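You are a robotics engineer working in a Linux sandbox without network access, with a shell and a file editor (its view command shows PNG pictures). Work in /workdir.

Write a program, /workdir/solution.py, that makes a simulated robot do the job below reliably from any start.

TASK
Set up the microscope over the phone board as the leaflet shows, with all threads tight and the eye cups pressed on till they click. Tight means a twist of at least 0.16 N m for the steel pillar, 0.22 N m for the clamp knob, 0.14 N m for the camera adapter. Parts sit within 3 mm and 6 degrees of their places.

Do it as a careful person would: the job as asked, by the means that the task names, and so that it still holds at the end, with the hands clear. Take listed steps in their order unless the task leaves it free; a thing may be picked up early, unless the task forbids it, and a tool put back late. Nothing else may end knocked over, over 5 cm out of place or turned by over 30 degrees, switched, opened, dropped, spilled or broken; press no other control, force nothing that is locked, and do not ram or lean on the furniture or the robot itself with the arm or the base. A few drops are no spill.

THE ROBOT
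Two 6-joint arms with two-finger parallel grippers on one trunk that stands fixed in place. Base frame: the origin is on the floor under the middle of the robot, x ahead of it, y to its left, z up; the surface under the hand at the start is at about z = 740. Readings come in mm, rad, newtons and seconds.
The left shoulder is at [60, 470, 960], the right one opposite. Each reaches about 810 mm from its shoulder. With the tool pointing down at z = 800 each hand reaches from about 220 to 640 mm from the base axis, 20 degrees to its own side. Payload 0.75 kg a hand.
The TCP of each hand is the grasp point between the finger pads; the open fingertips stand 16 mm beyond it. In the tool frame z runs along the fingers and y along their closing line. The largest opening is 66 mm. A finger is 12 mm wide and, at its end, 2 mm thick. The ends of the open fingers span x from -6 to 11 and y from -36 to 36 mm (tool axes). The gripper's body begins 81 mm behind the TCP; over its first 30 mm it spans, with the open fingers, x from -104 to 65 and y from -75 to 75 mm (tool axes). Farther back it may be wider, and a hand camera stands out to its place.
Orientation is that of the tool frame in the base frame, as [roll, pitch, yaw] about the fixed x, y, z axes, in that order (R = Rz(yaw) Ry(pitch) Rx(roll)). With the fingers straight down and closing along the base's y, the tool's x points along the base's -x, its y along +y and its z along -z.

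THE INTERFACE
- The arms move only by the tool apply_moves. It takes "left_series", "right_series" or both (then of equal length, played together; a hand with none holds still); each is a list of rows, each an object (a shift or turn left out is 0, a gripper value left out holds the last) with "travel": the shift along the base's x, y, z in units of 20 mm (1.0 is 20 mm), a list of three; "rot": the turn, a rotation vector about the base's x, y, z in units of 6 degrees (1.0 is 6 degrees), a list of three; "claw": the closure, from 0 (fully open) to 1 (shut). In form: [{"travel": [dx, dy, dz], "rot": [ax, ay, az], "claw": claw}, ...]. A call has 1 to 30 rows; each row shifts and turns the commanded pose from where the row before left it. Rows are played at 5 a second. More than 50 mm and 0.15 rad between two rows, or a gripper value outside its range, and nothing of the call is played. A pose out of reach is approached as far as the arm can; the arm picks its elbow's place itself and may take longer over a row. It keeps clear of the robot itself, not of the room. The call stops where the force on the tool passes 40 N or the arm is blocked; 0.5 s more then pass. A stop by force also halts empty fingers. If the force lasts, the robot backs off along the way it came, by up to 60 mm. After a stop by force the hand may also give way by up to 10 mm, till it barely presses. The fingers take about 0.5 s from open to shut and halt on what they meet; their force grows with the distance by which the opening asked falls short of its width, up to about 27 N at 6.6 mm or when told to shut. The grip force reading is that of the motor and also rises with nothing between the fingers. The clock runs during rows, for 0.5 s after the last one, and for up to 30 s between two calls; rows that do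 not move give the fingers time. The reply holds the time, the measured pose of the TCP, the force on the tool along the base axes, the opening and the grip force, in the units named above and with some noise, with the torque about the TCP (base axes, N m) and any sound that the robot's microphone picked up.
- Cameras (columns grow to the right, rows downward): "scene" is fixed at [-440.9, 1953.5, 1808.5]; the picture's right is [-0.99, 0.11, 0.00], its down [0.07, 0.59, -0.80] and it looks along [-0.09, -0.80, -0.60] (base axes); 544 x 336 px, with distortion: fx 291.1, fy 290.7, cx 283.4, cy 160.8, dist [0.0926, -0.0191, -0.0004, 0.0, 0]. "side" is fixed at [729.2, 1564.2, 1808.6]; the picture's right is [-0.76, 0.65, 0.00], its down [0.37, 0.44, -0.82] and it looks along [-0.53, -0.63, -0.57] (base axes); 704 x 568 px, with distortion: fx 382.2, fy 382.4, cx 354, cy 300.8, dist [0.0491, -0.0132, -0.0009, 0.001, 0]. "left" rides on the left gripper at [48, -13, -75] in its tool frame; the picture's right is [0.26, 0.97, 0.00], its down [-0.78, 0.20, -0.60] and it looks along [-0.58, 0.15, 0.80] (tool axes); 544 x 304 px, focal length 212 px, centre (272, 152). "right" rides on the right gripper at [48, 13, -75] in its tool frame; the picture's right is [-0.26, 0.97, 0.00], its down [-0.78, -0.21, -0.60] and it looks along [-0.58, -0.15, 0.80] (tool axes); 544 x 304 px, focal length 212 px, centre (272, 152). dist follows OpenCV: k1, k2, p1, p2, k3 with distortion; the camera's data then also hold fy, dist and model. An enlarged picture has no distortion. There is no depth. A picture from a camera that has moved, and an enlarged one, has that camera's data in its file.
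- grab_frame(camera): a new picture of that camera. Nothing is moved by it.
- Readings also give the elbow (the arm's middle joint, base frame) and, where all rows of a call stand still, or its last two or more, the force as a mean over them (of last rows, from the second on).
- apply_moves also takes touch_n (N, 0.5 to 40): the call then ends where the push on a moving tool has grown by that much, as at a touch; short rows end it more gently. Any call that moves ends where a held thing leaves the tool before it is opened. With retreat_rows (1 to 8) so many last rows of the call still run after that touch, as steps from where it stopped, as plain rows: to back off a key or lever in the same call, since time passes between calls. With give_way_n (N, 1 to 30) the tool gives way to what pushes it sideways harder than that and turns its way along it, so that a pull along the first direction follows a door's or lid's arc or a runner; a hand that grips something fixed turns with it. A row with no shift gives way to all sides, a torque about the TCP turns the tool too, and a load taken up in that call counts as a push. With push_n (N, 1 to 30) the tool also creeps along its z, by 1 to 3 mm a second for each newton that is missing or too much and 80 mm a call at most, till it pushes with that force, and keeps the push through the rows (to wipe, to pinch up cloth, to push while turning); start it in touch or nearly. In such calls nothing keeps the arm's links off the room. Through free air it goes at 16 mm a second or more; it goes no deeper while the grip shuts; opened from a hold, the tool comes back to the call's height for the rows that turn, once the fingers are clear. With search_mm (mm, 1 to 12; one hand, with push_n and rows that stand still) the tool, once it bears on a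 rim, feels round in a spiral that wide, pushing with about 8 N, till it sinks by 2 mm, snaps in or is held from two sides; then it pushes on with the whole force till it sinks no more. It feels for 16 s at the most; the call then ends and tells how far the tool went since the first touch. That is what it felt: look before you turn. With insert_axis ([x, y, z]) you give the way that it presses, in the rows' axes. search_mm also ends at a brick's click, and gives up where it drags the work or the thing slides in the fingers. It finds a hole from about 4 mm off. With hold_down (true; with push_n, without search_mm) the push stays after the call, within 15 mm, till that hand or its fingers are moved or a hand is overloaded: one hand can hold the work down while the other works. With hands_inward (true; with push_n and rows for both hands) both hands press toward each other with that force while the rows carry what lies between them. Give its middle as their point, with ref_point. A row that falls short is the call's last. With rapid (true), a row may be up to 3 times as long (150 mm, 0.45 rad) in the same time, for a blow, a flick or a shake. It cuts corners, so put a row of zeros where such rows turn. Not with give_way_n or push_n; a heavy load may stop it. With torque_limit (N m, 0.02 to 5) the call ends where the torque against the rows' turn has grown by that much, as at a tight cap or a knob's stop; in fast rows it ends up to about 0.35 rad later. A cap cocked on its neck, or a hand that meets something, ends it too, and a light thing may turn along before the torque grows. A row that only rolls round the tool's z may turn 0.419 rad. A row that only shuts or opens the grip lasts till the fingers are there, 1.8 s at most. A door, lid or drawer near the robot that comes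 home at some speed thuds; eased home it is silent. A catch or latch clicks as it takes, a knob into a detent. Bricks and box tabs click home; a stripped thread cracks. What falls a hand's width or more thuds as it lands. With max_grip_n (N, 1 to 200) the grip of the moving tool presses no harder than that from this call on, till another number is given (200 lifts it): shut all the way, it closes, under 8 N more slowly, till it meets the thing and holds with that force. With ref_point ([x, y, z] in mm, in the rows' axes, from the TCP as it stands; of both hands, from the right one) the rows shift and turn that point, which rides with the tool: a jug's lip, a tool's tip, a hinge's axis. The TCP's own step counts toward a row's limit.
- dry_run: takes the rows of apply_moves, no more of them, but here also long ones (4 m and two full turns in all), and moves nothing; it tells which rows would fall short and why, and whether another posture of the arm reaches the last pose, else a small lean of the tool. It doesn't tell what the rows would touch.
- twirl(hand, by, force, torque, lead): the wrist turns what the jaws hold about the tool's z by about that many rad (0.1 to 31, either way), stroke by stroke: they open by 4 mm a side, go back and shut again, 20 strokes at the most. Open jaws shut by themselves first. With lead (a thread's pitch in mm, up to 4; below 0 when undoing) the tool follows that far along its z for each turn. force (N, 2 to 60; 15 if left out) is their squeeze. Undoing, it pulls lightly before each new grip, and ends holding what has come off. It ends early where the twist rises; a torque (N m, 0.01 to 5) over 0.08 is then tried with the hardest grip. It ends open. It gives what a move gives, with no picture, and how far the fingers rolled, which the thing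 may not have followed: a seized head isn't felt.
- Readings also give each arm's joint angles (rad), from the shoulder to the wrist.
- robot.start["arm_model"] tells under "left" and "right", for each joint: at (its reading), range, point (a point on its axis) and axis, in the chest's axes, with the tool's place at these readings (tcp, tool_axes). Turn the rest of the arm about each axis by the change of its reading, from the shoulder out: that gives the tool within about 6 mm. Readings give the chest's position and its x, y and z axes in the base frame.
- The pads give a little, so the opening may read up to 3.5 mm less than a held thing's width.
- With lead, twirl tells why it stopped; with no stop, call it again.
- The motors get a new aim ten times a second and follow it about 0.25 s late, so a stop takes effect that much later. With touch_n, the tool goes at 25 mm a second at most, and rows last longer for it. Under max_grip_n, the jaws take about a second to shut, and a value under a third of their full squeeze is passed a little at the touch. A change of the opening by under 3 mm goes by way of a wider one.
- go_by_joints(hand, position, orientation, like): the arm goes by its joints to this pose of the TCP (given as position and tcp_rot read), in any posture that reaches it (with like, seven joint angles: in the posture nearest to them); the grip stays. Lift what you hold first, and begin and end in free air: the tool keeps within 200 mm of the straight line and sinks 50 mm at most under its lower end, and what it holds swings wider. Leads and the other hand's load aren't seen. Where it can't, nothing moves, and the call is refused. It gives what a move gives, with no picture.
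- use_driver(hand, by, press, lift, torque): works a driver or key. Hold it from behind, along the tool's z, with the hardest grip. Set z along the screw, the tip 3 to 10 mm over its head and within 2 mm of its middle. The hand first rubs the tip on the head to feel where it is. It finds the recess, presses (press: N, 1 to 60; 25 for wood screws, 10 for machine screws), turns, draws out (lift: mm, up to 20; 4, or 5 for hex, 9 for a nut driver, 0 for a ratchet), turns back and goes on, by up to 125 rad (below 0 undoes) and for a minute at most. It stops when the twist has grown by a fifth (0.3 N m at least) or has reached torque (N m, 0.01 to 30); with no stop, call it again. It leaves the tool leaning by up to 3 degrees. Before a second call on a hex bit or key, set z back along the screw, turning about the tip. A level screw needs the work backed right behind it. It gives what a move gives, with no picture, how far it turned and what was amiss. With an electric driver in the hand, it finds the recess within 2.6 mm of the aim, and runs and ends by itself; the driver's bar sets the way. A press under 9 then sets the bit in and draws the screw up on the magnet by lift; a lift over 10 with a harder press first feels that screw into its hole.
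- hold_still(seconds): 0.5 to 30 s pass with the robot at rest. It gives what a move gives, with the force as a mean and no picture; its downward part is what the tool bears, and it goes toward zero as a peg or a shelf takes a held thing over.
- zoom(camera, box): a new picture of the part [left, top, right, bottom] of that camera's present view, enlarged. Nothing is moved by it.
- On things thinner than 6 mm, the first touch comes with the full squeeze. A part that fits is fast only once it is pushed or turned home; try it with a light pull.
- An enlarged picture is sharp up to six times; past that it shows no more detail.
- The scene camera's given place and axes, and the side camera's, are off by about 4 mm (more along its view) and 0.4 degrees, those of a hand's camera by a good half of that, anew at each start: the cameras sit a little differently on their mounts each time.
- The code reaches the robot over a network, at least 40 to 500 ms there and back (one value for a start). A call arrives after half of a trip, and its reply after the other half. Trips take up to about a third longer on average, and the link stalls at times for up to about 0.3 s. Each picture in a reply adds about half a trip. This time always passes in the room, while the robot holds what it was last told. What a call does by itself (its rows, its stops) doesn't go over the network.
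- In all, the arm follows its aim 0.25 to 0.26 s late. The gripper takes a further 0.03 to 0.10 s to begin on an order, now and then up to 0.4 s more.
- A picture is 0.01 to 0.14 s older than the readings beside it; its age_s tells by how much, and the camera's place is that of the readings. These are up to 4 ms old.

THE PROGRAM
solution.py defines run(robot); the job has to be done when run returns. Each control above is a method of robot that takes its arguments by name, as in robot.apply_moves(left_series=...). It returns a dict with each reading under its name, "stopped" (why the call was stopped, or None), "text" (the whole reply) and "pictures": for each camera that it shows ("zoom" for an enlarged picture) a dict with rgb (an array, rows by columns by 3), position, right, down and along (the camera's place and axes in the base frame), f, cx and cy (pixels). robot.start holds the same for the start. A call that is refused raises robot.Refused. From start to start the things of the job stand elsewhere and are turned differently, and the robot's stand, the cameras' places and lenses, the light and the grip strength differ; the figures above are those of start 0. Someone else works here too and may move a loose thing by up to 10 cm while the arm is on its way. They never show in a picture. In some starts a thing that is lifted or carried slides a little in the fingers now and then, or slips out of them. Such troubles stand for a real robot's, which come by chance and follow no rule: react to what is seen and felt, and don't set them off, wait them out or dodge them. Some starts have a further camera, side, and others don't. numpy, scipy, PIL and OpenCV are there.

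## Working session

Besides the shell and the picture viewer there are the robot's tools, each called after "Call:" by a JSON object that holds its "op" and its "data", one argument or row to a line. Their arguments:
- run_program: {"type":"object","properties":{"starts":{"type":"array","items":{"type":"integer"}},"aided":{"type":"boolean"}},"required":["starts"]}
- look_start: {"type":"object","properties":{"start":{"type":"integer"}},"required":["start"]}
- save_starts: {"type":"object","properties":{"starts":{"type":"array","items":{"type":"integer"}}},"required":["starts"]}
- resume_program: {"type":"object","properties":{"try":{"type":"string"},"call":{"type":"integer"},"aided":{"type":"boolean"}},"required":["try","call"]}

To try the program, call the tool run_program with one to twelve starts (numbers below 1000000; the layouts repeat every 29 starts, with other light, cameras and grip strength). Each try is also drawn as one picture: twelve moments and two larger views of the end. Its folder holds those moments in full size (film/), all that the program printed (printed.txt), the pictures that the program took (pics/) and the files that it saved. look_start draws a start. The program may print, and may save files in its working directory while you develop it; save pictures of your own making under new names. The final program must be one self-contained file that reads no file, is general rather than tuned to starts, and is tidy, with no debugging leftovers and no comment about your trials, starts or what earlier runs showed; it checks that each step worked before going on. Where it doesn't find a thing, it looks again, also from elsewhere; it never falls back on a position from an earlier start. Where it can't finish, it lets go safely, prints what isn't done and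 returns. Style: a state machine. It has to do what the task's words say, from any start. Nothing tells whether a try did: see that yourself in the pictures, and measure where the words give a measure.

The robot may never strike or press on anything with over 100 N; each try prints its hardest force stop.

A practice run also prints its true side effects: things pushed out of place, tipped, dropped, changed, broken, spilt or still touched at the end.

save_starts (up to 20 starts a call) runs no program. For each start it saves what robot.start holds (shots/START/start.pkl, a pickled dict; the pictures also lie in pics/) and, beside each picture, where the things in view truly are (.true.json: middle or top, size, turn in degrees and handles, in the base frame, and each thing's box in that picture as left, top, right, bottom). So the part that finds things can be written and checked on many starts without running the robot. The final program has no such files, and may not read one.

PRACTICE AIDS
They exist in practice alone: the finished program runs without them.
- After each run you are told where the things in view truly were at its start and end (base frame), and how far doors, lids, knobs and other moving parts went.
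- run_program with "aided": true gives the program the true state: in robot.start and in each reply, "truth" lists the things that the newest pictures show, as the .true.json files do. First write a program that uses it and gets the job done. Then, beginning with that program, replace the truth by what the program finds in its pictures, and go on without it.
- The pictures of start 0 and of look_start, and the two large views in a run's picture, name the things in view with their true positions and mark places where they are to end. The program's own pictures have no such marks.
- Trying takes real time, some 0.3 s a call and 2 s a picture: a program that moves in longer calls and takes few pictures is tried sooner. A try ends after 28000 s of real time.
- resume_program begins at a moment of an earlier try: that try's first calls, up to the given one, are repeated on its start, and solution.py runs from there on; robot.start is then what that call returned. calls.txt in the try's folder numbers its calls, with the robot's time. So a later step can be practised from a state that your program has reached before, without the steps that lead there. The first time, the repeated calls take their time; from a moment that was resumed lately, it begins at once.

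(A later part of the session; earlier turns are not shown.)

```bash
cd /workdir && cat src/80_skills.py src/90_job.py
```

```text
# --------------------------------------------------------------------------
# Skills: looking, taking, fitting, screwing
# --------------------------------------------------------------------------

class Lost(Trouble):
    """A thing is not where it was thought to be."""


class Grip:
    """A part between the fingers, at the pose T in the tool frame."""

    def __init__(self, thing, hold, T):
        self.thing, self.hold, self.T = thing, hold, T

    def balls(self):
        patches = self.thing.shape.patches[::3]
        return np.c_[apply(self.T, patches[:, :3] - 2 * patches[:, 3:6]), np.full(len(patches), 3.0)]


class Eyes:
    """Measures poses with a hand's camera. They come out in that arm's own reckoning,
    so what is left of its calibration errors cancels."""

    def __init__(self, scene):
        self.scene = scene

    def on_table(self, arm, thing):
        picture = arm.snap(thing.corners(14))
        seen = Thing(thing.name, thing.T)
        fit = Fit([picture], [seen], [looseness(seen, 3.5, 5.0)], [t for t in self.scene.things if t is not thing])
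        fit.run()
        note("table", thing.name, fit.share(seen), offset(thing.T, seen.T) * np.r_[1, 1, 1, 57, 57, 57], fit=fit)  # DEV
        if fit.share(seen) < 0.5:
            raise Lost(f"the {thing.name} is not where it was")
        thing.T = seen.T
        return thing.T

    def in_hand(self, arm, picture, slack=1.0):
        grip = arm.held
        seen = Body(grip.thing.shape, picture.tool @ grip.T)
        cov = np.diag((slack * np.array([1.5, 0.4, 1.5, 1.0 * DEG, 3 * DEG, 1.2 * DEG])) ** 2)
        others = [t for t in self.scene.things if t is not grip.thing]
        fit = Fit([picture], [seen], [Unknown(picture.tool @ grip.hold.pad, cov, [seen])], others)
        fit.run()
        T = inv(picture.tool) @ seen.T
        if grip.thing.name in ROUND:
            T = T @ turn_z(-offset(grip.T, T)[5])
        note("hand", grip.thing.name, fit.share(seen), offset(grip.T, T) * np.r_[1, 1, 1, 57, 57, 57], "open", arm.opening, fit=fit)  # DEV
        if fit.share(seen) > 0.45:
            grip.T = T
        return fit.share(seen) > 0.45

    def on_stand(self, arm, picture, thing, play):
        """Fits the picture to the stand and one thing on it within its play. Returns the thing's
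        pose for this arm and on the stand, and the share of its edges that were seen."""
        camera, seen = picture.T, Body(thing.shape, thing.T)
        others = [t for t in self.scene.things if t is not thing and not (arm.held and t is arm.held.thing)]
        stand = [t for t in others if t.chain()[-1].name == "base"]
        if arm.held:
            picture.blockers.append(Body(arm.held.thing.shape, inv(arm.mount()) @ arm.held.T, 0.8))
        about = pose(p=picture.tool[:3, 3])
        unknowns = [Unknown(about, spread(1.5, 1.2, 0.3, 0.3), [picture]), Unknown(thing.T, play, [seen])]
        fit = Fit([picture], stand + [seen], unknowns, others)
        fit.run()
        T = seen.T @ turn_z(-offset(thing.T, seen.T)[5] * (thing.name in ROUND))
        own = camera @ inv(picture.T) @ T
        note("stand", thing.name, fit.share(seen), "arm", offset(thing.T, own) * np.r_[1, 1, 1, 57, 57, 57], "play", offset(thing.T, T) * np.r_[1, 1, 1, 57, 57, 57], fit=fit)  # DEV
        picture.T = camera
        return own, T, fit.share(seen)


class Hands:
    def __init__(self, scene):
        self.scene, self.eyes = scene, Eyes(scene)

    @staticmethod
    def reach(arm, T, limit=0.7, speed=60.0, **options):
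        """Goes straight to a tool pose and settles there."""
        def miss(tool):
            change = offset(T, tool)
            return norm(change[:3]) + 40 * norm(change[3:])
        arm.slide(T, speed, **options)
        if miss(arm.tool()) > 9:
            raise Blocked(f"something is in the {arm.name} hand's way")
        arm.settle(T, miss, limit)

    @staticmethod
    def holds(arm, width):
        return width - 5 < arm.opening < width + 2.5

    def close(self, arm, width):
        arm.follow([arm.goal], opening=width + 2)
        arm.follow([arm.goal] * 2, opening=0)
        note("close", arm.opening, width, arm.grip)  # DEV
        if not self.holds(arm, width):
            raise Lost("the fingers did not close on the part")

    def locate(self, arm, thing):
        if not thing.host:
            return self.eyes.on_table(arm, thing)
        own, _, share = self.eyes.on_stand(arm, arm.snap(thing.corners(20)), thing, spread(1, 2, 1.5, 2))
        if share < 0.4:
            raise Lost(f"the {thing.name} is not where it was")
        return own

    def take(self, leg):
        arm, thing, grasp = leg.arm, leg.thing, leg.pick @ leg.hold.T
        planned = thing.T
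        self.scene.go(arm, arm.solve(planned @ grasp @ shift(0, 0, -BACK)), leg.hold.opening)
        T = self.locate(arm, thing)
        self.reach(arm, T @ grasp @ shift(0, 0, -BACK / 2), 2.0)
        self.reach(arm, T @ grasp, 0.8, 40)
        self.close(arm, leg.hold.width)
        held = inv(arm.tool()) @ T @ leg.pick
        held[1, 3] -= (held @ leg.hold.T @ leg.hold.pad)[1, 3]
        arm.held = Grip(thing, leg.hold, held)
        self.scene.mount(thing, None, None)
        arm.slide(leg.source.lifted(leg.source.rise + 25) @ arm.tool(arm.goal), 45)
        self.look_at_load(arm, arm.snap(apply(arm.tool() @ held, Body(thing.shape, EYE).corners(6))))

    def look_at_load(self, arm, picture):
        if not self.holds(arm, arm.held.hold.width):
            raise Lost(f"the {arm.held.thing.name} slipped out")
        if not self.eyes.in_hand(arm, picture) and not self.eyes.in_hand(arm, picture, 3.0):
            raise Trouble(f"the {arm.held.thing.name} is not seen in the hand")

    def hover(self, leg):
        """Brings the part over its place; returns that place in the arm's own reckoning."""
        arm, place = leg.arm, leg.target
        goal = place.T @ leg.put
        self.scene.go(arm, arm.solve(place.lifted(place.rise + 16) @ goal @ inv(arm.held.T)))
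        mouth = apply(place.T, np.array(list(itertools.product((-28, 28), (-28, 28), (place.rise - 22, place.rise)))))
        part = Body(leg.thing.shape, arm.tool() @ arm.held.T).corners(5)
        picture = arm.snap(np.vstack([mouth, part]))
        self.look_at_load(arm, picture)
        if place.host:
            play = spread(0.4, 0.3, 0.2, 1.0 * (place.host.name != "base") + 0.01)
            host, _, share = self.eyes.on_stand(arm, picture, place.host, play)
            goal = host @ place.seat @ leg.put
        return goal

    def lower(self, leg, goal):
        """Sets the part down on the table."""
        arm = leg.arm
        self.reach(arm, shift(0, 0, 4) @ goal @ inv(arm.held.T), 1.5)
        arm.slide(shift(0, 0, -2) @ goal @ inv(arm.held.T), 12)

    def enter(self, leg, goal):
        """Feels the part into the mouth of its place."""
        arm, rise = leg.arm, leg.target.rise

        def tool(x, y, height):
            return goal @ shift(x, y, height) @ inv(arm.held.T)

        def foot(T):
            return (inv(goal) @ T @ arm.held.T)[:3, 3]

        for k in range(14):
            side = 0.55 * np.sqrt(k) * np.array([np.cos(2.4 * k), np.sin(2.4 * k)])
            arm.slide(tool(*side, rise + 2), 40)
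            miss = arm.settle(tool(*side, rise + 2), lambda T: norm((foot(T) - np.r_[side, rise + 2]) * (1, 1, 0.3)), 0.45)
            before = foot(arm.tool())
            arm.slide(tool(*side, rise - 6), 12)
            note("peck", k, side, miss, before, foot(arm.tool()), arm.force, arm.opening)  # DEV
            if foot(arm.tool())[2] < max(rise - 2.5, 0.8) or leg.target.twist:
                return side
        raise Trouble(f"the {leg.thing.name} does not go in")

    def sink(self, leg, goal, side):
        arm, rise = leg.arm, leg.target.rise
        for height in np.arange(rise - 6, -5, -15.0)[1:].tolist() + [-5]:
            arm.slide(goal @ shift(*side, height) @ inv(arm.held.T), 25)
            note("sink", height, (inv(goal) @ arm.tool() @ arm.held.T)[:3, 3], arm.force, arm.opening)  # DEV

    def let_go(self, leg):
        """Eases off, opens and draws back."""
        arm, grip = leg.arm, leg.arm.held
        here = arm.tool()
        arm.follow([arm.q])
        arm.follow([arm.goal], opening=grip.hold.width + 5)
        arm.follow([arm.goal], opening=grip.hold.opening)
        grip.thing.T, arm.held = here @ grip.T, None
        arm.slide(here @ shift(0, 0, -BACK), 50)


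# --------------------------------------------------------------------------
# The job
# --------------------------------------------------------------------------

class Step:
    """One part of the leaflet: `on` is the number of the step that brings its host, or None for the base."""

    def __init__(self, name, on, seat, rise, twist=0.0, click=False):
        self.name, self.on, self.seat, self.rise, self.twist, self.click = name, on, seat, rise, twist, click
        self.thing, self.done = None, False


def leaflet():
    return [
        Step("stage mat", None, shift(STAGE_X, 0, PLATE), 3),
        Step("phone board", 0, shift(0, 0, 8), 1.2),
        Step("spot lamp", None, shift(STAGE_X, SOCKET_Y, PLATE) @ turn_z(-90 * DEG), 16),
        Step("spot lamp", None, shift(STAGE_X, -SOCKET_Y, PLATE) @ turn_z(90 * DEG), 16),
        Step("steel pillar", None, shift(STUD_X, 0, PLATE), 12.5, twist=0.16),
        Step("red collar", 4, shift(0, 0, 95.3), 62.7),
        Step("focus arm", 4, shift(0, 0, 120.3), 37.7),
        Step("brass washer", 4, shift(0, 0, 160.3), 12.7),
        Step("clamp knob", 4, shift(0, 0, 165.3), 7.7, twist=0.22),
        Step("microscope head", 6, shift(RING_X, 0, -26), 44),
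        Step("camera adapter", 9, shift(PORT_X, 0, 110), 8.2, twist=0.14),
        Step("blue camera", 10, shift(0, 0, 15), 19),
        Step("eyepiece", 9, TUBES[0] @ shift(0, 0, -21.5), 21.5),
        Step("eyepiece", 9, TUBES[1] @ shift(0, 0, -21.5), 21.5),
        Step("eye cup", 12, shift(0, 0, 44), 6, click=True),
        Step("eye cup", 13, shift(0, 0, 44), 6, click=True),
    ]


class Job:
    """A state machine: each state is a method that returns the name of the next one."""

    def __init__(self, robot):
        self.rig, self.scene, self.steps = Rig(robot), Scene(), leaflet()
        self.planner, self.hands = Planner(self.rig, self.scene), Hands(self.scene)
        self.state, self.base, self.calibration, self.bare = "find_base", None, None, None
        self.step = self.leg = self.goal = None

    def run(self):
        while self.state:
            checkpoint(self, self.state)  # DEV
            note("STATE", self.state, self.step and self.step.name)  # DEV
            self.state = getattr(self, self.state)()

    def find_base(self):
        rig, scene, arm = self.rig, self.scene, self.rig.right
        scene.blocks = [block((185, -900, 700), (900, 900, 915)), block((680, -900, 700), (1000, 900, 1030)),
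                        block((-200, -900, 700), (1000, -610, 1600))]
        for each in rig.arms:
            each.jump(each.q)
        for spot in ((480, -110), (440, -250), (440, 20), (560, -110)):
            scene.go(arm, self.nearest_view(arm, scene.viewpoints(arm, np.r_[spot, TABLE], 310, 370, OPEN)), OPEN)
            picture = arm.snap()
            start = picture.T
            for _, T, _ in Search([picture], []).candidates("base", lambda cells: cells[..., 0] < 700, 3):
                self.base, picture.T = Thing("base", T), start
                self.calibration = Calibration(rig, self.base)
                if self.calibration.learn(arm, picture):
                    return "calibrate"
        raise Trouble("the base was not found")

    @staticmethod
    def nearest_view(arm, postures):
        if not len(postures):
            raise Trouble(f"the {arm.name} arm has nowhere to look from")
        return min(postures, key=lambda q: norm((q - arm.goal) * LEVERS) + 1500 * arm.camera(q)[2, 2])

    def calibrate(self):
        scene, calibration = self.scene, self.calibration
        for arm in self.rig.arms:
            for _ in range(14):
                postures = scene.viewpoints(arm, self.base.middle, 240, 380, OPEN, 55 * DEG)
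                scene.go(arm, calibration.most_telling(arm, postures), OPEN)
                calibration.learn(arm, arm.snap(self.base.corners(10 if calibration.count(arm) > 2 else 45)))
                if calibration.count(arm, fingers=True) < 2:
                    calibration.learn_fingers(arm, arm.snap(box=[136, 40, 408, 192]))
                if calibration.count(arm) >= 7:
                    break
            else:
                raise Trouble(f"the {arm.name} arm could not be calibrated")
            note(arm.name, arm.errors[:6] / DEG, arm.errors[6:12], arm.errors[12:] / DEG, self.base.T[:2, 3], heading(self.base.T) / DEG)  # DEV
        return "survey"

    def scan(self, cells):
        """Pictures that between them show these cells of the table."""
        pictures, left = [], np.ones(len(cells), bool)
        for arm in sorted(self.rig.arms, key=lambda each: each.parked):
            other = [each for each in self.rig.arms if each is not arm][0]
            own = np.linalg.norm(cells - arm.shoulder, axis=1) < np.linalg.norm(cells - other.shoulder, axis=1) + 60
            fingers = finger_bodies(inv(arm.mount()), 0)
            lens = Picture({"rgb": np.zeros((152, 544, 3)), "f": self.rig.lens, "cx": 272, "cy": 152}, EYE, fingers)
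            for _ in range(8):
                wanted = cells[left & own]
                if not len(wanted):
                    break
                targets = wanted[self.scene.random.choice(len(wanted), 4)]
                postures = np.vstack([self.scene.viewpoints(arm, t, 280, 400, 0, 45 * DEG, 22 * DEG)[:40] for t in targets])
                shown = [self.shown(lens, arm.camera(q), cells) for q in postures]
                gains = [(s & left).sum() - norm((q - arm.goal) * LEVERS) / 150 for s, q in zip(shown, postures)]
                if not shown or not (shown[np.argmax(gains)] & left & own).any():
                    break
                self.scene.go(arm, postures[np.argmax(gains)], 0)
                pictures += [arm.snap(box=[u, 0, u + 272, 152]) for u in (0, 272)]
                left &= ~shown[np.argmax(gains)]
                note("scan", arm.name, left.sum(), (left & own).sum())  # DEV
                if (left & own).sum() < 0.02 * len(cells):
                    break
        return pictures

    @staticmethod
    def shown(lens, camera, cells):
        good = np.ones(len(cells), bool)
        for points in (cells, cells + 40 * UP):
            local = apply(inv(camera), points)
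            pixels = lens.project(local)
            good &= (local[:, 2] > 50) & lens.inside(pixels, 8) & (lens.sample(lens.clear * 1.0, pixels[:, None] / 2)[:, 0, 0] > 0.9)
        return good & (np.linalg.norm(local, axis=1) < 520) & (unit(camera[:3, 3] - cells)[:, 2] > 0.6)

    def survey(self):
        cells = table_grid(35, (215, -660), (740, 450)).reshape(-1, 3)
        names = [step.name for step in self.steps] + ["leaflet", "board rest", "lamp holder"]
        pictures = self.scan(cells)
        search = Search(pictures, [self.base])
        self.scene.things = [self.base] + search.find(names)
        self.scene.blocks = search.blocks()
        self.bare = search.cells[cv2.erode(search.bare.astype(np.uint8), np.ones((13, 13))) > 0][::3]
        note("blocks", [(b.shape.low, b.shape.high) for b in self.scene.blocks])  # DEV
        Dev.pictures = pictures  # DEV
        return "plan"

    def place_of(self, step):
        host = self.base if step.on is None else self.steps[step.on].thing
        return Place(step.seat, host, step.rise, step.twist, step.click)

    def plan(self):
        self.step = step = next((step for step in self.steps if not step.done), None)
        if not step:
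            return "finish"
        if not step.thing:
            step.thing = next(t for t in self.scene.named(step.name) if not any(t is s.thing for s in self.steps))
        thing = step.thing
        source = Place(thing.seat, thing.host, step.rise) if thing.host else Place(thing.T)
        self.leg = self.planner.plan(thing, source, self.place_of(step), self.bare)
        return "take"

    def take(self):
        self.hands.take(self.leg)
        return "hover"

    def hover(self):
        self.goal = self.hands.hover(self.leg)
        return "put"

    def put(self):
        leg = self.leg
        if not leg.target.host:
            self.hands.lower(leg, self.goal)
            return "release"
        side = self.hands.enter(leg, self.goal)
        if leg.target.twist:
            return "screw"
        self.hands.sink(leg, self.goal, side)
        return "release"

    def release(self):
        leg, step = self.leg, self.step
        self.hands.let_go(leg)
        if not leg.target.host:
            self.hands.eyes.on_table(leg.arm, leg.thing)
            return "plan"
        self.scene.mount(leg.thing, leg.target.host, leg.target.seat)
        _, T, share = self.hands.eyes.on_stand(leg.arm, leg.arm.snap(leg.thing.corners(25)), leg.thing, spread(1.5, 3, 2, 3))
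        miss = offset(leg.thing.T, T)
        note("TRUTH", [(t["name"], t["centre"], t["yaw"], t["tilt"], t["foot_top_z"]) for t in Dev.robot.truth if t["name"] == step.name])  # DEV
        if step.name not in ROUND:
            self.scene.mount(leg.thing, leg.target.host, leg.target.seat @ nudge(miss * (1, 1, 0, 0, 0, 1)))
        step.done = leg.target.seat is step.seat
        return "plan"

    def finish(self):
        for arm in self.rig.arms:
            self.scene.park(arm)
```

Call:
{"op": "run_program", "data": {
  "starts": [0,13,18],
  "aided": true
}}

```text
start 0: the program ran to its end; ended at 187 s after 98 calls; force stops 0; side effects: none; picture: runs/015_start0/film.png
truly, at the start (base frame, mm): stage mat middle [319.0, 42.0, 745.0], turned -136.0 degrees; phone board middle [395.0, 301.0, 754.0], turned -53.0 degrees; red collar middle [662.0, 104.0, 752.0], turned -96.0 degrees; focus arm middle [533.0, 160.0, 760.0], turned -79.0 degrees; brass washer middle [339.0, 136.0, 742.0], turned 10.0 degrees; microscope head middle [386.0, -227.0, 804.0], turned 97.0 degrees; eyepiece middle [463.0, -360.0, 765.0], turned -115.0 degrees; eyepiece middle [605.0, -320.0, 765.0], turned -155.0 degrees; blue camera middle [492.0, -520.0, 767.0], turned -161.0 degrees; spot lamp middle [694.0, -357.0, 753.0], turned 54.0 degrees; spot lamp middle [281.0, -260.0, 748.0], turned -39.0 degrees; steel pillar middle [677.0, 208.0, 826.0], turned -98.0 degrees; clamp knob middle [372.0, 195.0, 751.0], turned 15.0 degrees; eye cup middle [573.0, -416.0, 748.0], turned -81.0 degrees; eye cup middle [537.0, -212.0, 748.0], turned -26.0 degrees; camera adapter middle [352.0, -351.0, 757.0], turned 141.0 degrees
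truly, at the end (base frame, mm): stage mat middle [319.0, 42.0, 745.0], turned -136.0 degrees; phone board middle [395.0, 301.0, 754.0], turned -53.0 degrees; red collar middle [662.0, 104.0, 752.0], turned -96.0 degrees; focus arm middle [533.0, 160.0, 760.0], turned -79.0 degrees; brass washer middle [339.0, 136.0, 742.0], turned 10.0 degrees; microscope head middle [386.0, -227.0, 804.0], turned 97.0 degrees; eyepiece middle [463.0, -360.0, 765.0], turned -115.0 degrees; eyepiece middle [605.0, -320.0, 765.0], turned -155.0 degrees; blue camera middle [492.0, -520.0, 767.0], turned -161.0 degrees; spot lamp middle [694.0, -357.0, 753.0], turned 54.0 degrees; spot lamp middle [281.0, -260.0, 748.0], turned -39.0 degrees; steel pillar middle [677.0, 208.0, 826.0], turned -98.0 degrees; clamp knob middle [372.0, 195.0, 751.0], turned 15.0 degrees; eye cup middle [573.0, -416.0, 748.0], turned -81.0 degrees; eye cup middle [537.0, -212.0, 748.0], turned -26.0 degrees; camera adapter middle [352.0, -351.0, 757.0], turned 141.0 degrees

start 13: the program ran to its end; ended at 166 s after 78 calls; force stops 0; side effects: none; picture: runs/015_start13/film.png
truly, at the start (base frame, mm): stage mat middle [352.0, 154.0, 745.0], turned 82.0 degrees; phone board middle [375.0, 278.0, 754.0], turned -101.0 degrees; red collar middle [673.0, -97.0, 752.0], turned 99.0 degrees; focus arm middle [556.0, 264.0, 760.0], turned 122.0 degrees; brass washer middle [292.0, 324.0, 742.0], turned -131.0 degrees; microscope head middle [619.0, -254.0, 804.0], turned -23.0 degrees; eyepiece middle [289.0, -12.0, 765.0], turned -113.0 degrees; eyepiece middle [434.0, -328.0, 765.0], turned -163.0 degrees; blue camera middle [463.0, -419.0, 767.0], turned -148.0 degrees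; spot lamp middle [351.0, -398.0, 748.0], turned -63.0 degrees; spot lamp middle [504.0, -497.0, 748.0], turned 43.0 degrees; steel pillar middle [428.0, 134.0, 826.0], turned 103.0 degrees; clamp knob middle [445.0, 382.0, 751.0], turned 57.0 degrees; eye cup middle [355.0, -201.0, 748.0], turned -65.0 degrees; eye cup middle [425.0, -224.0, 748.0], turned 154.0 degrees; camera adapter middle [500.0, -350.0, 757.0], turned 64.0 degrees
truly, at the end (base frame, mm): stage mat middle [352.0, 154.0, 745.0], turned 82.0 degrees; phone board middle [375.0, 278.0, 754.0], turned -101.0 degrees; red collar middle [673.0, -97.0, 752.0], turned 99.0 degrees; focus arm middle [556.0, 264.0, 760.0], turned 122.0 degrees; brass washer middle [292.0, 324.0, 742.0], turned -131.0 degrees; microscope head middle [619.0, -254.0, 804.0], turned -23.0 degrees; eyepiece middle [289.0, -12.0, 765.0], turned -113.0 degrees; eyepiece middle [434.0, -328.0, 765.0], turned -163.0 degrees; blue camera middle [463.0, -419.0, 767.0], turned -148.0 degrees; spot lamp middle [351.0, -398.0, 748.0], turned -63.0 degrees; spot lamp middle [504.0, -497.0, 748.0], turned 43.0 degrees; steel pillar middle [428.0, 134.0, 826.0], turned 103.0 degrees; clamp knob middle [445.0, 382.0, 751.0], turned 57.0 degrees; eye cup middle [355.0, -201.0, 748.0], turned -65.0 degrees; eye cup middle [425.0, -224.0, 748.0], turned 154.0 degrees; camera adapter middle [500.0, -350.0, 757.0], turned 64.0 degrees

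start 18: the program ran to its end; ended at 181 s after 80 calls; force stops 0; side effects: none; picture: runs/015_start18/film.png
truly, at the start (base frame, mm): stage mat middle [357.0, 54.0, 745.0], turned 114.0 degrees; phone board middle [255.0, 132.0, 754.0], turned -79.0 degrees; red collar middle [535.0, 219.0, 752.0], turned 1.0 degrees; focus arm middle [414.0, 249.0, 760.0], turned 84.0 degrees; brass washer middle [246.0, 216.0, 742.0], turned 1.0 degrees; microscope head middle [556.0, -285.0, 804.0], turned -60.0 degrees; eyepiece middle [275.0, -528.0, 765.0], turned -126.0 degrees; eyepiece middle [458.0, -281.0, 765.0], turned 180.0 degrees; blue camera middle [246.0, -403.0, 767.0], turned -84.0 degrees; spot lamp middle [384.0, -530.0, 748.0], turned -79.0 degrees; spot lamp middle [655.0, -450.0, 748.0], turned -140.0 degrees; steel pillar middle [279.0, -91.0, 826.0], turned 110.0 degrees; clamp knob middle [322.0, 338.0, 751.0], turned 11.0 degrees; eye cup middle [263.0, -21.0, 748.0], turned 9.0 degrees; eye cup middle [260.0, -260.0, 748.0], turned 50.0 degrees; camera adapter middle [233.0, -333.0, 757.0], turned 97.0 degrees
truly, at the end (base frame, mm): stage mat middle [357.0, 54.0, 745.0], turned 114.0 degrees; phone board middle [255.0, 132.0, 754.0], turned -79.0 degrees; red collar middle [535.0, 219.0, 752.0], turned 1.0 degrees; focus arm middle [414.0, 249.0, 760.0], turned 84.0 degrees; brass washer middle [246.0, 216.0, 742.0], turned 1.0 degrees; microscope head middle [556.0, -285.0, 804.0], turned -60.0 degrees; eyepiece middle [275.0, -528.0, 765.0], turned -126.0 degrees; eyepiece middle [458.0, -281.0, 765.0], turned 180.0 degrees; blue camera middle [246.0, -403.0, 767.0], turned -84.0 degrees; spot lamp middle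 [384.0, -530.0, 748.0], turned -79.0 degrees; spot lamp middle [655.0, -450.0, 748.0], turned -140.0 degrees; steel pillar middle [279.0, -91.0, 826.0], turned 110.0 degrees; clamp knob middle [322.0, 338.0, 751.0], turned 11.0 degrees; eye cup middle [263.0, -21.0, 748.0], turned 9.0 degrees; eye cup middle [260.0, -260.0, 748.0], turned 50.0 degrees; camera adapter middle [233.0, -333.0, 757.0], turned 97.0 degrees
```

```bash
cd /workdir; cut -c1-260 runs/015_start0/notes.txt | grep -v confirm
```

```text
[0 0s cpu0] STATE find_base
[6 8s cpu1] f001 learn right 0.88 1.22
[6 8s cpu1] STATE calibrate
[9 17s cpu1] f002 learn right 0.87 0.83
[10 17s cpu1] f003 fingers right 0.93 0.94 [-1.35  0.67 -2.42  0.   -0.   -0.  ]
[13 30s cpu1] f004 learn right 0.81 0.85
[14 30s cpu2] f005 fingers right 0.90 0.89 [-1.33  0.68 -2.44  0.   -0.   -0.  ]
[16 34s cpu2] f006 learn right 0.88 0.75
[20 49s cpu2] f007 learn right 0.88 1.04
[22 53s cpu3] f008 learn right 0.89 1.14
[24 56s cpu3] f009 learn right 0.86 0.77
[24 56s cpu3] right [-0.43  0.18 -0.89  2.2  -1.44 -0.77] [ 0.35 -0.37  0.27 -1.54  0.66 -2.46] [ 0.06  0.11 -0.04] [528.34 -62.53] -0.09
[28 66s cpu3] f010 learn left 0.87 1.66
[29 66s cpu4] f011 fingers left 0.92 0.94 [-1.21  1.85  2.03  0.    0.   -0.  ]
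[32 75s cpu4] f012 learn left 0.86 0.72
[33 75s cpu4] f013 fingers left 0.92 0.95 [-1.13  1.86  2.    0.    0.   -0.  ]
[35 78s cpu4] f014 learn left 0.86 0.54
[38 91s cpu5] f015 learn left 0.87 0.90
[40 94s cpu5] f016 learn left 0.90 0.36
[43 104s cpu5] f017 learn left 0.87 0.85
[45 108s cpu6] f018 learn left 0.89 0.35
[45 108s cpu6] left [ 1.34 -0.17  0.59 -2.37  0.77 -4.77] [ 1.65  2.85  2.61 -1.39  1.74  2.03] [-0.07  0.22 -0.02] [520.85 -58.98] 0.81
[45 108s cpu6] STATE survey
[48 110s cpu6] scan left 390 166
[51 112s cpu6] scan left 325 111
[54 116s cpu6] scan left 247 54
[58 128s cpu6] scan left 216 27
[61 134s cpu6] scan left 202 13
[64 137s cpu7] scan left 182 7
[69 146s cpu7] scan right 104 97
[72 149s cpu7] scan right 47 40
[75 152s cpu7] scan right 26 19
[78 154s cpu7] scan right 16 9
[78 154s cpu9] found leaflet [748.48 -11.34 740.26] 21799.35 0.73
[78 154s cpu12] found focus arm [586.23 176.56 740.66] 11723.61 0.86
[78 154s cpu13] found microscope head [ 380.58 -226.81  740.65] 8391.59 0.78
[78 154s cpu35] found stage mat [321.84  44.9  739.03] 8689.53 0.87
[78 154s cpu36] found blue camera [ 502.44 -513.83  740.6 ] 3859.40 0.95
[78 154s cpu36] found lamp holder [ 678.91 -338.37  740.35] 2148.76 0.60
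[78 154s cpu37] found board rest [392.18 306.95 739.69] 1876.38 0.73
[78 154s cpu37] found eye cup [ 543.86 -207.58  739.9 ] 1704.04 0.85
[78 154s cpu38] found eye cup [ 582.85 -409.77  740.26] 1484.18 0.83
[78 154s cpu38] found spot lamp [ 307.2  -222.35  746.97] 1266.58 0.73
[78 154s cpu38] found phone board [392.68 306.78 751.67] 1156.35 0.80
[78 154s cpu39] found eyepiece [ 613.32 -313.5   740.54] 878.90 0.83
[78 154s cpu39] found brass washer [340.18 139.59 739.43] 802.97 0.87
[78 154s cpu39] found clamp knob [371.62 199.44 739.27] 802.62 0.81
[78 154s cpu39] found red collar [663.55 113.08 739.73] 744.48 0.90
[78 154s cpu39] found steel pillar [676.05 217.12 739.71] 702.92 0.77
[78 154s cpu40] found eyepiece [ 471.58 -354.19  740.39] 659.63 0.79
[78 154s cpu40] found camera adapter [ 359.85 -345.02  740.23] 485.33 0.84
[78 154s cpu49] found spot lamp [ 670.12 -329.31  756.28] 511.97 0.68
[78 154s cpu49] blocks [(array([-200., -831.,    0.]), array([1200., -628., 1600.])), (array([ 244., -628.,  740.]), array([ 256., -466.,  785.])), (array([574., 464., 740.]), array([712., 518., 785.]))]
[78 154s cpu49] truth stage mat [ 2.83  2.89 -1.37]
[78 154s cpu49] truth phone board [-2.32  5.78 -0.03]
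[78 154s cpu49] truth red collar [1.56 9.08 0.23]
[78 154s cpu49] truth focus arm [1.67 5.94 0.5 ]
[78 154s cpu49] truth brass washer [ 1.18  3.59 -0.07]
[78 154s cpu49] truth microscope head [5.96 1.74 0.09]
[78 154s cpu49] truth eyepiece [8.57 5.77 0.39]
[78 154s cpu49] truth eyepiece [8.33 6.49 0.54]
[78 154s cpu49] truth blue camera [10.48  6.17  0.6 ]
[78 154s cpu49] truth spot lamp [11.12  7.17 -0.88]
[78 154s cpu49] truth spot lamp [3.85 3.67 2.05]
[78 154s cpu49] truth steel pillar [-0.78  9.17  0.21]
[78 154s cpu49] truth clamp knob [-0.37  4.44 -0.73]
[78 154s cpu49] truth eye cup [9.85 6.22 0.26]
[78 154s cpu49] truth eye cup [ 6.87  4.41 -0.1 ]
[78 154s cpu49] truth camera adapter [7.84 5.98 0.23]
[79 154s cpu50] dry -200 0 0 right hand would fall short: row 20, 21, 22, 23, 24, 25, 26 (row 20: the arm would meet the robot's body; short by 6.0 mm and 0.0 rad; no clear posture reaches the last pose from here; it does with the tool turned by [-0.367, 0.367
[80 154s cpu50] dry -200 90 0 right hand would fall short: row 25, 26 (row 25: the arm would meet the robot's body; short by 9.0 mm and 0.0 rad; no clear posture reaches the last pose from here; it does with the tool turned by [-0.349, 0.384, 0.0] rad about th
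[81 154s cpu50] dry -200 180 0 right hand would fall short: row 24, 25, 26 (row 24: the arm would meet the robot's body; short by 5.0 mm and 0.0 rad; no clear posture reaches the last pose from here; it does with the tool turned by [-0.332, 0.401, 0.0] rad abo
[82 154s cpu50] dry -200 -90 0 right hand would fall short: row 25, 26 (row 25: the arm would meet the robot's body; short by 8.0 mm and 0.0 rad; no clear posture reaches the last pose from here; it does with the tool turned by [-0.017, 0.524, 0.0] rad about t
[83 154s cpu50] dry -200 0 20 right hand would fall short: row 14, 15, 16, 17, 18, 19, 20, 21, 22, 23, 24, 25, 26 (row 14: the arm would meet the robot's body; short by 5.0 mm and 0.0 rad; no clear posture reaches the last pose from here)
[84 154s cpu50] dry -200 0 -20 every row is in reach
[85 154s cpu50] dry -200 90 30 right hand would fall short: row 16, 17, 18, 19, 20, 21, 22, 23, 24, 25, 26 (row 16: the arm would meet the robot's body; short by 5.0 mm and 0.0 rad; no clear posture reaches the last pose from here; it does with the tool turned
[86 154s cpu50] dry -200 90 -30 right hand would fall short: row 17, 18, 19, 20, 21, 22, 23, 24, 25, 26 (row 17: the arm would meet the robot's body; short by 7.0 mm and 0.0 rad; no clear posture reaches the last pose from here; it does with the tool turned by
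[87 154s cpu50] dry -200 180 20 every row is in reach
[88 154s cpu50] dry -200 180 -20 right hand would fall short: row 5, 6, 7, 8, 9, 10, 11, 12, 13, 14, 15, 16, 17, 18, 19, 20, 21, 22, 23, 24, 25, 26 (row 5: the arm would meet the robot's body; short by 7.0 mm and 0.0 rad; no clear posture reaches the last pose
[89 154s cpu50] dry -470 0 0 right hand would fall short: row 20, 21, 22, 23, 24, 25, 26 (row 20: the arm would meet the robot's body; short by 6.0 mm and 0.0 rad; no clear posture reaches the last pose from here; it does with the tool turned by [0.0, 0.524, 0
[90 154s cpu50] dry -470 90 0 right hand would fall short: row 18, 19, 20, 21, 22, 23, 24, 25, 26 (row 18: the arm would meet the robot's body; short by 8.0 mm and 0.0 rad; no clear posture reaches the last pose from here)
[91 154s cpu50] dry -470 180 0 right hand would fall short: row 12, 13, 14, 15, 16, 17, 18, 19, 20, 21, 22, 23, 24, 25, 26 (row 12: the arm would meet the robot's body; short by 5.0 mm and 0.0 rad; no clear posture reaches the last pose from here)
[92 154s cpu50] dry -470 -90 0 right hand would fall short: row 18, 19, 20, 21, 22, 23, 24, 25, 26 (row 18: the arm would meet the robot's body; short by 8.0 mm and 0.0 rad; no clear posture reaches the last pose from here)
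[93 154s cpu50] dry -470 0 20 right hand would fall short: row 14, 15, 16, 17, 18, 19, 20, 21, 22, 23, 24, 25, 26 (row 14: the arm would meet the robot's body; short by 5.0 mm and 0.0 rad; no clear posture reaches the last pose from here)
[94 154s cpu50] dry -470 0 -20 right hand would fall short: row 25, 26 (row 25: the arm would meet the robot's body; short by 4.0 mm and 0.0 rad; no clear posture reaches the last pose from here; it does with the tool turned by [-0.175, 0.192, 0.07] rad about 
[95 154s cpu50] dry -470 90 30 right hand would fall short: row 16, 17, 18, 19, 20, 21, 22, 23, 24, 25, 26 (row 16: the arm would meet the robot's body; short by 5.0 mm and 0.0 rad; no clear posture reaches the last pose from here)
[96 154s cpu50] dry -470 90 -30 right hand would fall short: row 17, 18, 19, 20, 21, 22, 23, 24, 25, 26 (row 17: the arm would meet the robot's body; short by 7.0 mm and 0.0 rad; no clear posture reaches the last pose from here)
[97 154s cpu50] dry -470 180 20 right hand would fall short: row 21, 22, 23, 24, 25, 26 (row 21: the arm would meet the robot's body; short by 7.0 mm and 0.017 rad; no clear posture reaches the last pose from here; it does with the tool turned by [-0.314, 0.40
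[98 154s cpu50] dry -470 180 -20 right hand would fall short: row 1, 2, 5, 6, 7, 8, 9, 10, 11, 12, 13, 14, 15, 16, 17, 18, 19, 20, 21, 22, 23, 24, 25, 26 (row 1: the arm can't take that pose from this posture; short by 4.0 mm and 0.035 rad; no clear posture re
```

```bash
cd /workdir && for s in 13 18; do cut -c1-200 runs/015_start$s/notes.txt | grep -v "confirm\|found"; done
```

```text
[0 0s cpu0] STATE find_base
[6 9s cpu1] f001 learn right 0.87 1.26
[6 9s cpu1] STATE calibrate
[9 19s cpu1] f002 learn right 0.81 0.78
[10 19s cpu1] f003 fingers right 0.93 0.92 [-0.01  0.43  0.37  0.   -0.    0.  ]
[13 31s cpu1] f004 learn right 0.83 0.65
[14 31s cpu2] f005 fingers right 0.82 0.91 [-0.06  0.48  0.3   0.   -0.    0.  ]
[16 34s cpu2] f006 learn right 0.85 0.49
[19 48s cpu2] f007 learn right 0.85 1.04
[21 50s cpu2] f008 learn right 0.85 0.86
[23 57s cpu3] f009 learn right 0.84 0.89
[23 57s cpu3] right [ 0.1  -0.05 -0.23  2.61 -0.91  2.4 ] [-0.5  -0.38  1.2   0.1   0.53  0.33] [ 0.14 -0.13  0.08] [515.74 -57.49] 0.76
[27 65s cpu3] f010 learn left 0.85 0.63
[28 65s cpu3] f011 fingers left 0.93 0.82 [ 3.7  -1.66  0.11  0.    0.   -0.  ]
[31 77s cpu4] f012 learn left 0.89 0.84
[32 77s cpu4] f013 fingers left 0.87 0.94 [ 3.7  -1.68  0.11  0.    0.   -0.  ]
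[34 80s cpu4] f014 learn left 0.87 0.48
[36 83s cpu5] f015 learn left 0.88 0.38
[38 87s cpu5] f016 learn left 0.85 0.75
[41 101s cpu5] f017 learn left 0.87 0.75
[43 106s cpu6] f018 learn left 0.89 0.56
[43 106s cpu6] left [-0.2   0.02 -0.4   0.26 -0.41  0.83] [-0.77  1.56 -1.14  3.92 -1.91  0.07] [-0.09 -0.11 -0.09] [521.81 -65.02] 0.04
[43 106s cpu6] STATE survey
[46 111s cpu6] scan left 371 144
[49 114s cpu6] scan left 280 90
[53 122s cpu6] scan left 229 70
[56 126s cpu6] scan left 180 33
[60 136s cpu6] scan left 152 5
[65 145s cpu7] scan right 83 81
[69 154s cpu7] scan right 56 54
[72 158s cpu7] scan right 23 21
[75 161s cpu7] scan right 12 10
[78 166s cpu7] scan right 7 5
[78 166s cpu43] blocks [(array([-200., -831.,    0.]), array([1200., -628., 1600.])), (array([ 190., -628.,  740.]), array([250., 494., 785.])), (array([346., 242., 740.]), array([406., 320., 785.])),
[78 166s cpu43] truth stage mat [ 4.34  1.35 -0.71]
[78 166s cpu43] truth phone board [ 5.27  1.93 -0.03]
[78 166s cpu43] truth red collar [ 5.6  -0.94  0.43]
[78 166s cpu43] truth focus arm [ 5.38  1.91 -0.58]
[78 166s cpu43] truth brass washer [ 3.37 -0.48  0.48]
[78 166s cpu43] truth microscope head [ 5.38 -1.91  0.45]
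[78 166s cpu43] truth eyepiece [ 3.42  1.17 -0.49]
[78 166s cpu43] truth eyepiece [3.07 0.12 0.08]
[78 166s cpu43] truth blue camera [ 4.59 -1.09  0.72]
[78 166s cpu43] truth spot lamp [ 3.48 -1.1  -1.48]
[78 166s cpu43] truth spot lamp [ 4.24 -1.    0.75]
[78 166s cpu43] truth steel pillar [2.73 0.64 0.2 ]
[78 166s cpu43] truth clamp knob [ 3.26 -0.49  0.42]
[78 166s cpu43] truth eye cup [ 4.13 -0.05 -0.24]
[78 166s cpu43] truth eye cup [ 4.19  0.56 -0.17]
[78 166s cpu43] truth camera adapter MISSING
[0 0s cpu0] STATE find_base
[6 10s cpu1] f001 learn right 0.17 2.71
[6 10s cpu1] f002 learn right 0.21 2.54
[6 10s cpu1] f003 learn right 0.13 2.57
[8 14s cpu1] f004 learn right 0.87 1.54
[8 14s cpu1] STATE calibrate
[11 25s cpu2] f005 learn right 0.90 1.44
[12 25s cpu2] f006 fingers right 0.95 0.94 [ 1.92  1.19 -2.89 -0.    0.    0.  ]
[15 37s cpu2] f007 learn right 0.87 0.53
[16 37s cpu2] f008 fingers right 0.91 0.87 [ 1.89  1.18 -2.91 -0.    0.    0.  ]
[18 41s cpu2] f009 learn right 0.85 0.60
[21 52s cpu3] f010 learn right 0.85 1.10
[23 56s cpu3] f011 learn right 0.83 0.81
[25 59s cpu3] f012 learn right 0.94 0.35
[25 59s cpu3] right [-0.6  -0.19  0.16  4.71  2.98 -2.47] [ 0.58 -0.5   3.21  1.88  1.59 -2.85] [0.27 0.07 0.11] [ 450.5  -104.86] 1.27
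[30 72s cpu4] f013 learn left 0.79 1.26
[31 72s cpu4] f014 fingers left 0.94 0.77 [-1.94 -2.4   1.11  0.   -0.   -0.  ]
[34 86s cpu4] f015 learn left 0.79 0.69
[35 86s cpu5] f016 fingers left 0.88 0.92 [-1.82 -2.41  1.11  0.   -0.   -0.  ]
[37 90s cpu5] f017 learn left 0.77 0.66
[39 95s cpu5] f018 learn left 0.79 0.86
[41 102s cpu6] f019 learn left 0.86 0.19
[43 104s cpu6] f020 learn left 0.88 0.52
[45 108s cpu7] f021 learn left 0.78 0.23
[45 108s cpu7] left [-0.16 -0.06 -0.2  -1.64  0.65  2.42] [-1.22  2.42  0.59 -1.85 -2.61  1.08] [-0.1  -0.12 -0.17] [ 460.05 -116.38] -0.05
[45 108s cpu7] STATE survey
[48 112s cpu7] scan left 394 134
[52 125s cpu7] scan left 312 94
[55 128s cpu7] scan left 236 72
[59 140s cpu7] scan left 185 21
[63 153s cpu7] scan left 166 16
[66 158s cpu8] scan left 157 7
[71 168s cpu8] scan right 97 92
[74 174s cpu8] scan right 52 47
[77 177s cpu8] scan right 25 20
[80 181s cpu8] scan right 14 9
[80 181s cpu41] blocks [(array([-200., -885.,    0.]), array([1200., -682., 1600.])), (array([514., 404., 740.]), array([664., 518., 785.])), (array([ 664., -364.,  740.]), array([ 874., -310.,  785.]
[80 181s cpu41] truth stage mat [-3.46 -3.46  0.54]
[80 181s cpu41] truth phone board [-5.22  2.6   0.37]
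[80 181s cpu41] truth red collar [-5.07 -0.38  0.37]
[80 181s cpu41] truth focus arm [ 0.13 -2.35  0.64]
[80 181s cpu41] truth brass washer [-5.89  3.    0.48]
[80 181s cpu41] truth microscope head [-5.19 -5.12  1.12]
[80 181s cpu41] truth eyepiece [-10.29  -4.3    1.45]
[80 181s cpu41] truth eyepiece [-5.6  -5.14 -0.38]
[80 181s cpu41] truth blue camera [-10.15  -2.61   0.93]
[80 181s cpu41] truth spot lamp [-6.43 -2.41 -1.11]
[80 181s cpu41] truth spot lamp [-9.23 -5.06 -1.72]
[80 181s cpu41] truth steel pillar [-8.93  1.09  0.51]
[80 181s cpu41] truth clamp knob [-3.59 -2.6  -0.33]
[80 181s cpu41] truth eye cup [-4.69 -4.71  0.11]
[80 181s cpu41] truth eye cup [-10.65  -2.28   0.09]
[80 181s cpu41] truth camera adapter [-10.79  -2.51   0.23]
```

```bash
cd /workdir && cat tools/fm.py; grep "adapter" runs/015_start13/notes.txt | cut -c1-150; grep blocks runs/015_start13/notes.txt runs/015_start18/notes.txt; python3 tools/fm.py runs/015_start18 2 1-4
```

```text
"""fm.py RUN cols n1 n2 ... : montage of fit overlays"""
import sys; sys.path.insert(0,'/workdir/tools')
from dev import *
d=sys.argv[1] if sys.argv[1].startswith('/') else glob.glob(f'/workdir/runs/{sys.argv[1]}')[0]
ns=[]
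for a in sys.argv[3:]:
    ns+=list(range(int(a.split('-')[0]),int(a.split('-')[-1])+1))
ims=[cv2.imread(f'{d}/f{n:03d}.jpg') for n in ns]
mont([i[k:k+304] for i in ims if i is not None for k in range(0,len(i),304)],int(sys.argv[2]))
[78 166s cpu37] f052 confirm camera adapter [361.24 272.04 740.43] 0.19
[78 166s cpu42] f057 confirm camera adapter [368.67 279.17 739.66] 0.27
[78 166s cpu42] f058 confirm camera adapter [372.18 253.28 739.54] 0.29
[78 166s cpu43] f062 confirm camera adapter [363.19 277.76 740.04] 0.19
[78 166s cpu43] f063 confirm camera adapter [599.5  452.71 739.43] 0.20
[78 166s cpu43] f064 confirm camera adapter [372.26 253.05 739.54] 0.29
[78 166s cpu43] truth camera adapter MISSING
runs/015_start13/notes.txt:[78 166s cpu43] blocks [(array([-200., -831.,    0.]), array([1200., -628., 1600.])), (array([ 190., -628.,  740.]), array([250., 494., 785.])), (array([346., 242., 740.]), array([406., 320., 785.])), (array([586., 458., 740.]), array([748., 518., 785.])), (array([ 724., -226.,  740.]), array([778., 242., 785.]))]
runs/015_start18/notes.txt:[80 181s cpu41] blocks [(array([-200., -885.,    0.]), array([1200., -682., 1600.])), (array([514., 404., 740.]), array([664., 518., 785.])), (array([ 664., -364.,  740.]), array([ 874., -310.,  785.]))]Traceback (most recent call last):
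  File "/workdir/tools/fm.py", line 4, in <module>
    d=sys.argv[1] if sys.argv[1].startswith('/') else glob.glob(f'/workdir/runs/{sys.argv[1]}')[0]
                                                      ~~~~~~~~~~~~~~~~~~~~~~~~~~~~~~~~~~~~~~~~~^^^
IndexError: list index out of range
```

View /tmp/m.png

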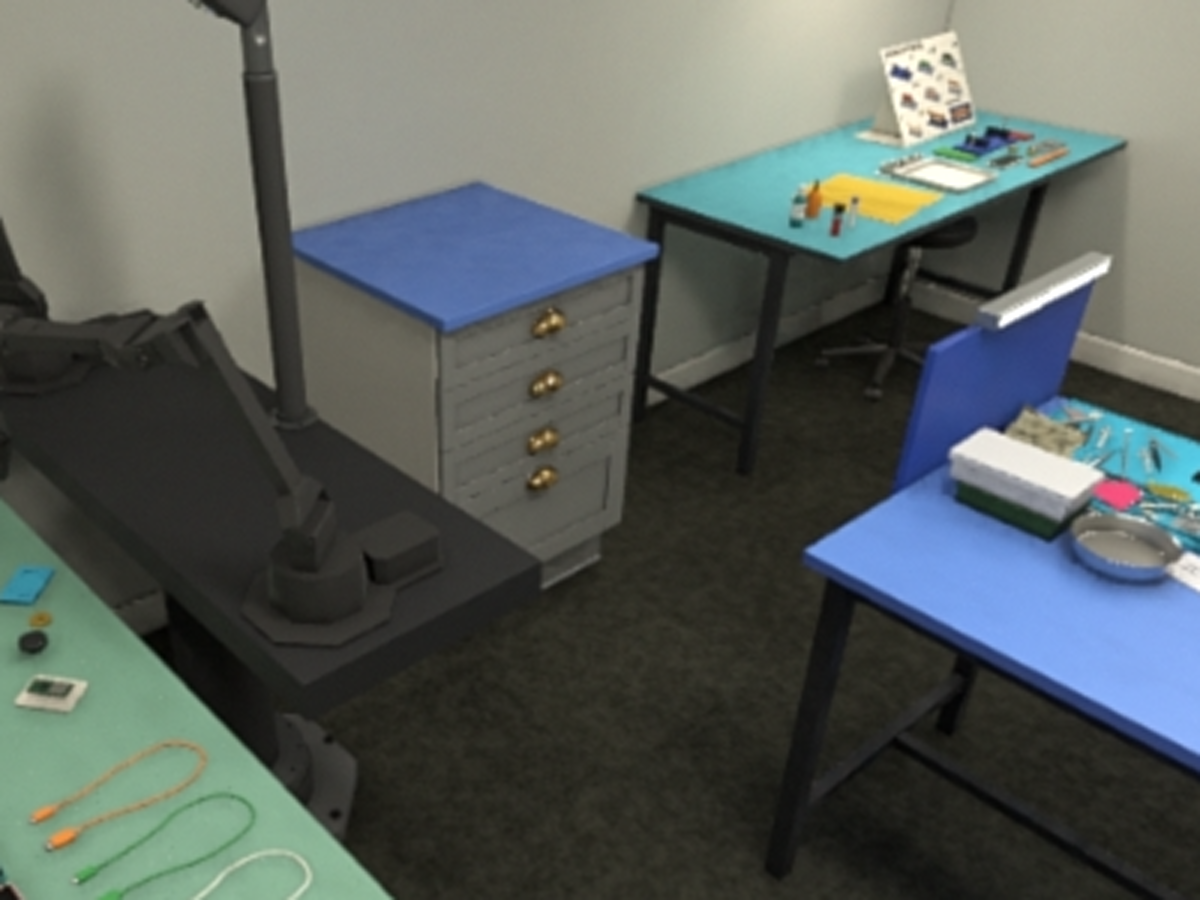

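```bash
cd /workdir && python3 tools/fm.py 015_start18 2 1-4; cat tools/dev.py tools/data.py /tmp/t5.py
```

```text
import glob,pickle,sys,types,time
import numpy as np,cv2
np.set_printoptions(precision=2,suppress=True,linewidth=170)
def load(upto=999):
    m=types.ModuleType('sol'); sys.modules['sol']=m
    for f in sorted(glob.glob('/workdir/src/*.py')):
        if int(f.split('/')[-1][:2])<=upto: exec(compile(open(f).read(),f,'exec'),m.__dict__)
    return m
def picT(p):
    T=np.eye(4); R=np.array([p['right'],p['down'],p['along']]).T; u,_,v=np.linalg.svd(R); T[:3,:3]=u@v; T[:3,3]=p['position']; return T
def shots(run):
    "list of (picture data, last readings, camera)"
    L=pickle.load(open(f'/workdir/runs/{run}/log.pkl','rb')); out=[]; last=None
    for n,kw,r,qc in L:
        if 'left_position' in r: last=r
        if n in('zoom','grab_frame'): out.append((list(r['pictures'].values())[0],last,kw['camera'],qc))
    return out
def draw(pic,bodies,others=(),k=2,rot=True,text='',gain=1.0):
    im=cv2.resize((255*(pic.rgb[...,::-1]/255.)**(1/gain)).astype(np.uint8),None,fx=k,fy=k,interpolation=cv2.INTER_CUBIC)
    for b in bodies:
        x,px,n,w,_=pic.outline(b,list(bodies)+list(others))
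        if len(x)==0: continue
        pl,cl=pic.crossings(px,n,3); hit=(cl*np.exp(-0.5*(pl/1.2)**2)).max(1)
        for p,h in zip(px,hit):
            cv2.circle(im,tuple(np.round(((p+0.5)*k-0.5)*16).astype(int).tolist()),int(16*(1.0 if k>=2 else 0.6)),(0,255,0) if h>0.35 else (0,0,255),-1,cv2.LINE_AA,4)
    if rot: im=im[::-1,::-1].copy()
    cv2.putText(im,text,(3,14),0,0.5,(0,255,255),1)
    return im
def mont(ims,cols,out='/tmp/m.png'):
    H=max(i.shape[0] for i in ims);W=max(i.shape[1] for i in ims); rows=(len(ims)+cols-1)//cols
    M=np.zeros((rows*H,cols*W,3),np.uint8)
    for k,im in enumerate(ims): M[k//cols*H:k//cols*H+im.shape[0],k%cols*W:k%cols*W+im.shape[1]]=im
    cv2.imwrite(out,M)
import sys; sys.path.insert(0,'/workdir/tools')
from dev import *
S=load(); globals().update({k:v for k,v in vars(S).items() if not k.startswith('__')})
S.note=lambda *a,**k:None
class FakeRobot:
    def __init__(s,n): s.start=pickle.load(open(f'/workdir/shots/{n}/start.pkl','rb'))
def dataset(run):
    D=pickle.load(open(f'/workdir/runs/{run}/data.pkl','rb')); rig=Rig(FakeRobot(int(run.split('start')[1])))
    for a in rig.arms: a.errors=D['errors'][a.name].copy(); a.given_mount=D['mount'][a.name]
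    return D,rig
def pic(v,rig):
    a=getattr(rig,v['arm']); d=dict(rgb=cv2.imdecode(v['rgb'],1),f=v['f'],cx=v['centre'][0]+0.5,cy=v['centre'][1]+0.5)
    p=Picture(d,a.tool(v['q'])@a.mount(),finger_bodies(inv(a.mount()),v['opening']),a.tint); p.q=v['q']; p.tool=a.tool(v['q']); p.arm=a
    return p

exec(open('/workdir/tools/harness.py').read().split('def fmt')[0])
import sys; sys.path.insert(0,'/workdir/tools')
from data import *
ims=[]
def nt(*a,fit=None):
    if fit is None or len(sys.argv)>2: print(*[round(x,2) if isinstance(x,float) else x for x in a])
S.note=nt
run=sys.argv[1]
D,rig=dataset(run); base=Thing('base',D['base'])
P=[pic(v,rig) for v in D['views'] if v['tag']=='survey']
t=time.time(); s=Search(P,[base]); print(s.low,time.time()-t)
names=['leaflet','stage mat','phone board','spot lamp','spot lamp','steel pillar','red collar','focus arm','brass washer','clamp knob','microscope head','camera adapter','blue camera','eyepiece','eyepiece','eye cup','eye cup','board rest','lamp holder']
F=s.find(names); print(time.time()-t)
for tr in D['truth']:
    n={'parts board':'board rest'}.get(tr['name'],tr['name'])
    c=[apply(f.T,f.shape.middle)-tr['centre'] for f in F if f.name==n]
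    print(n,min(c,key=norm) if c else 'MISSING',end='; ')
```

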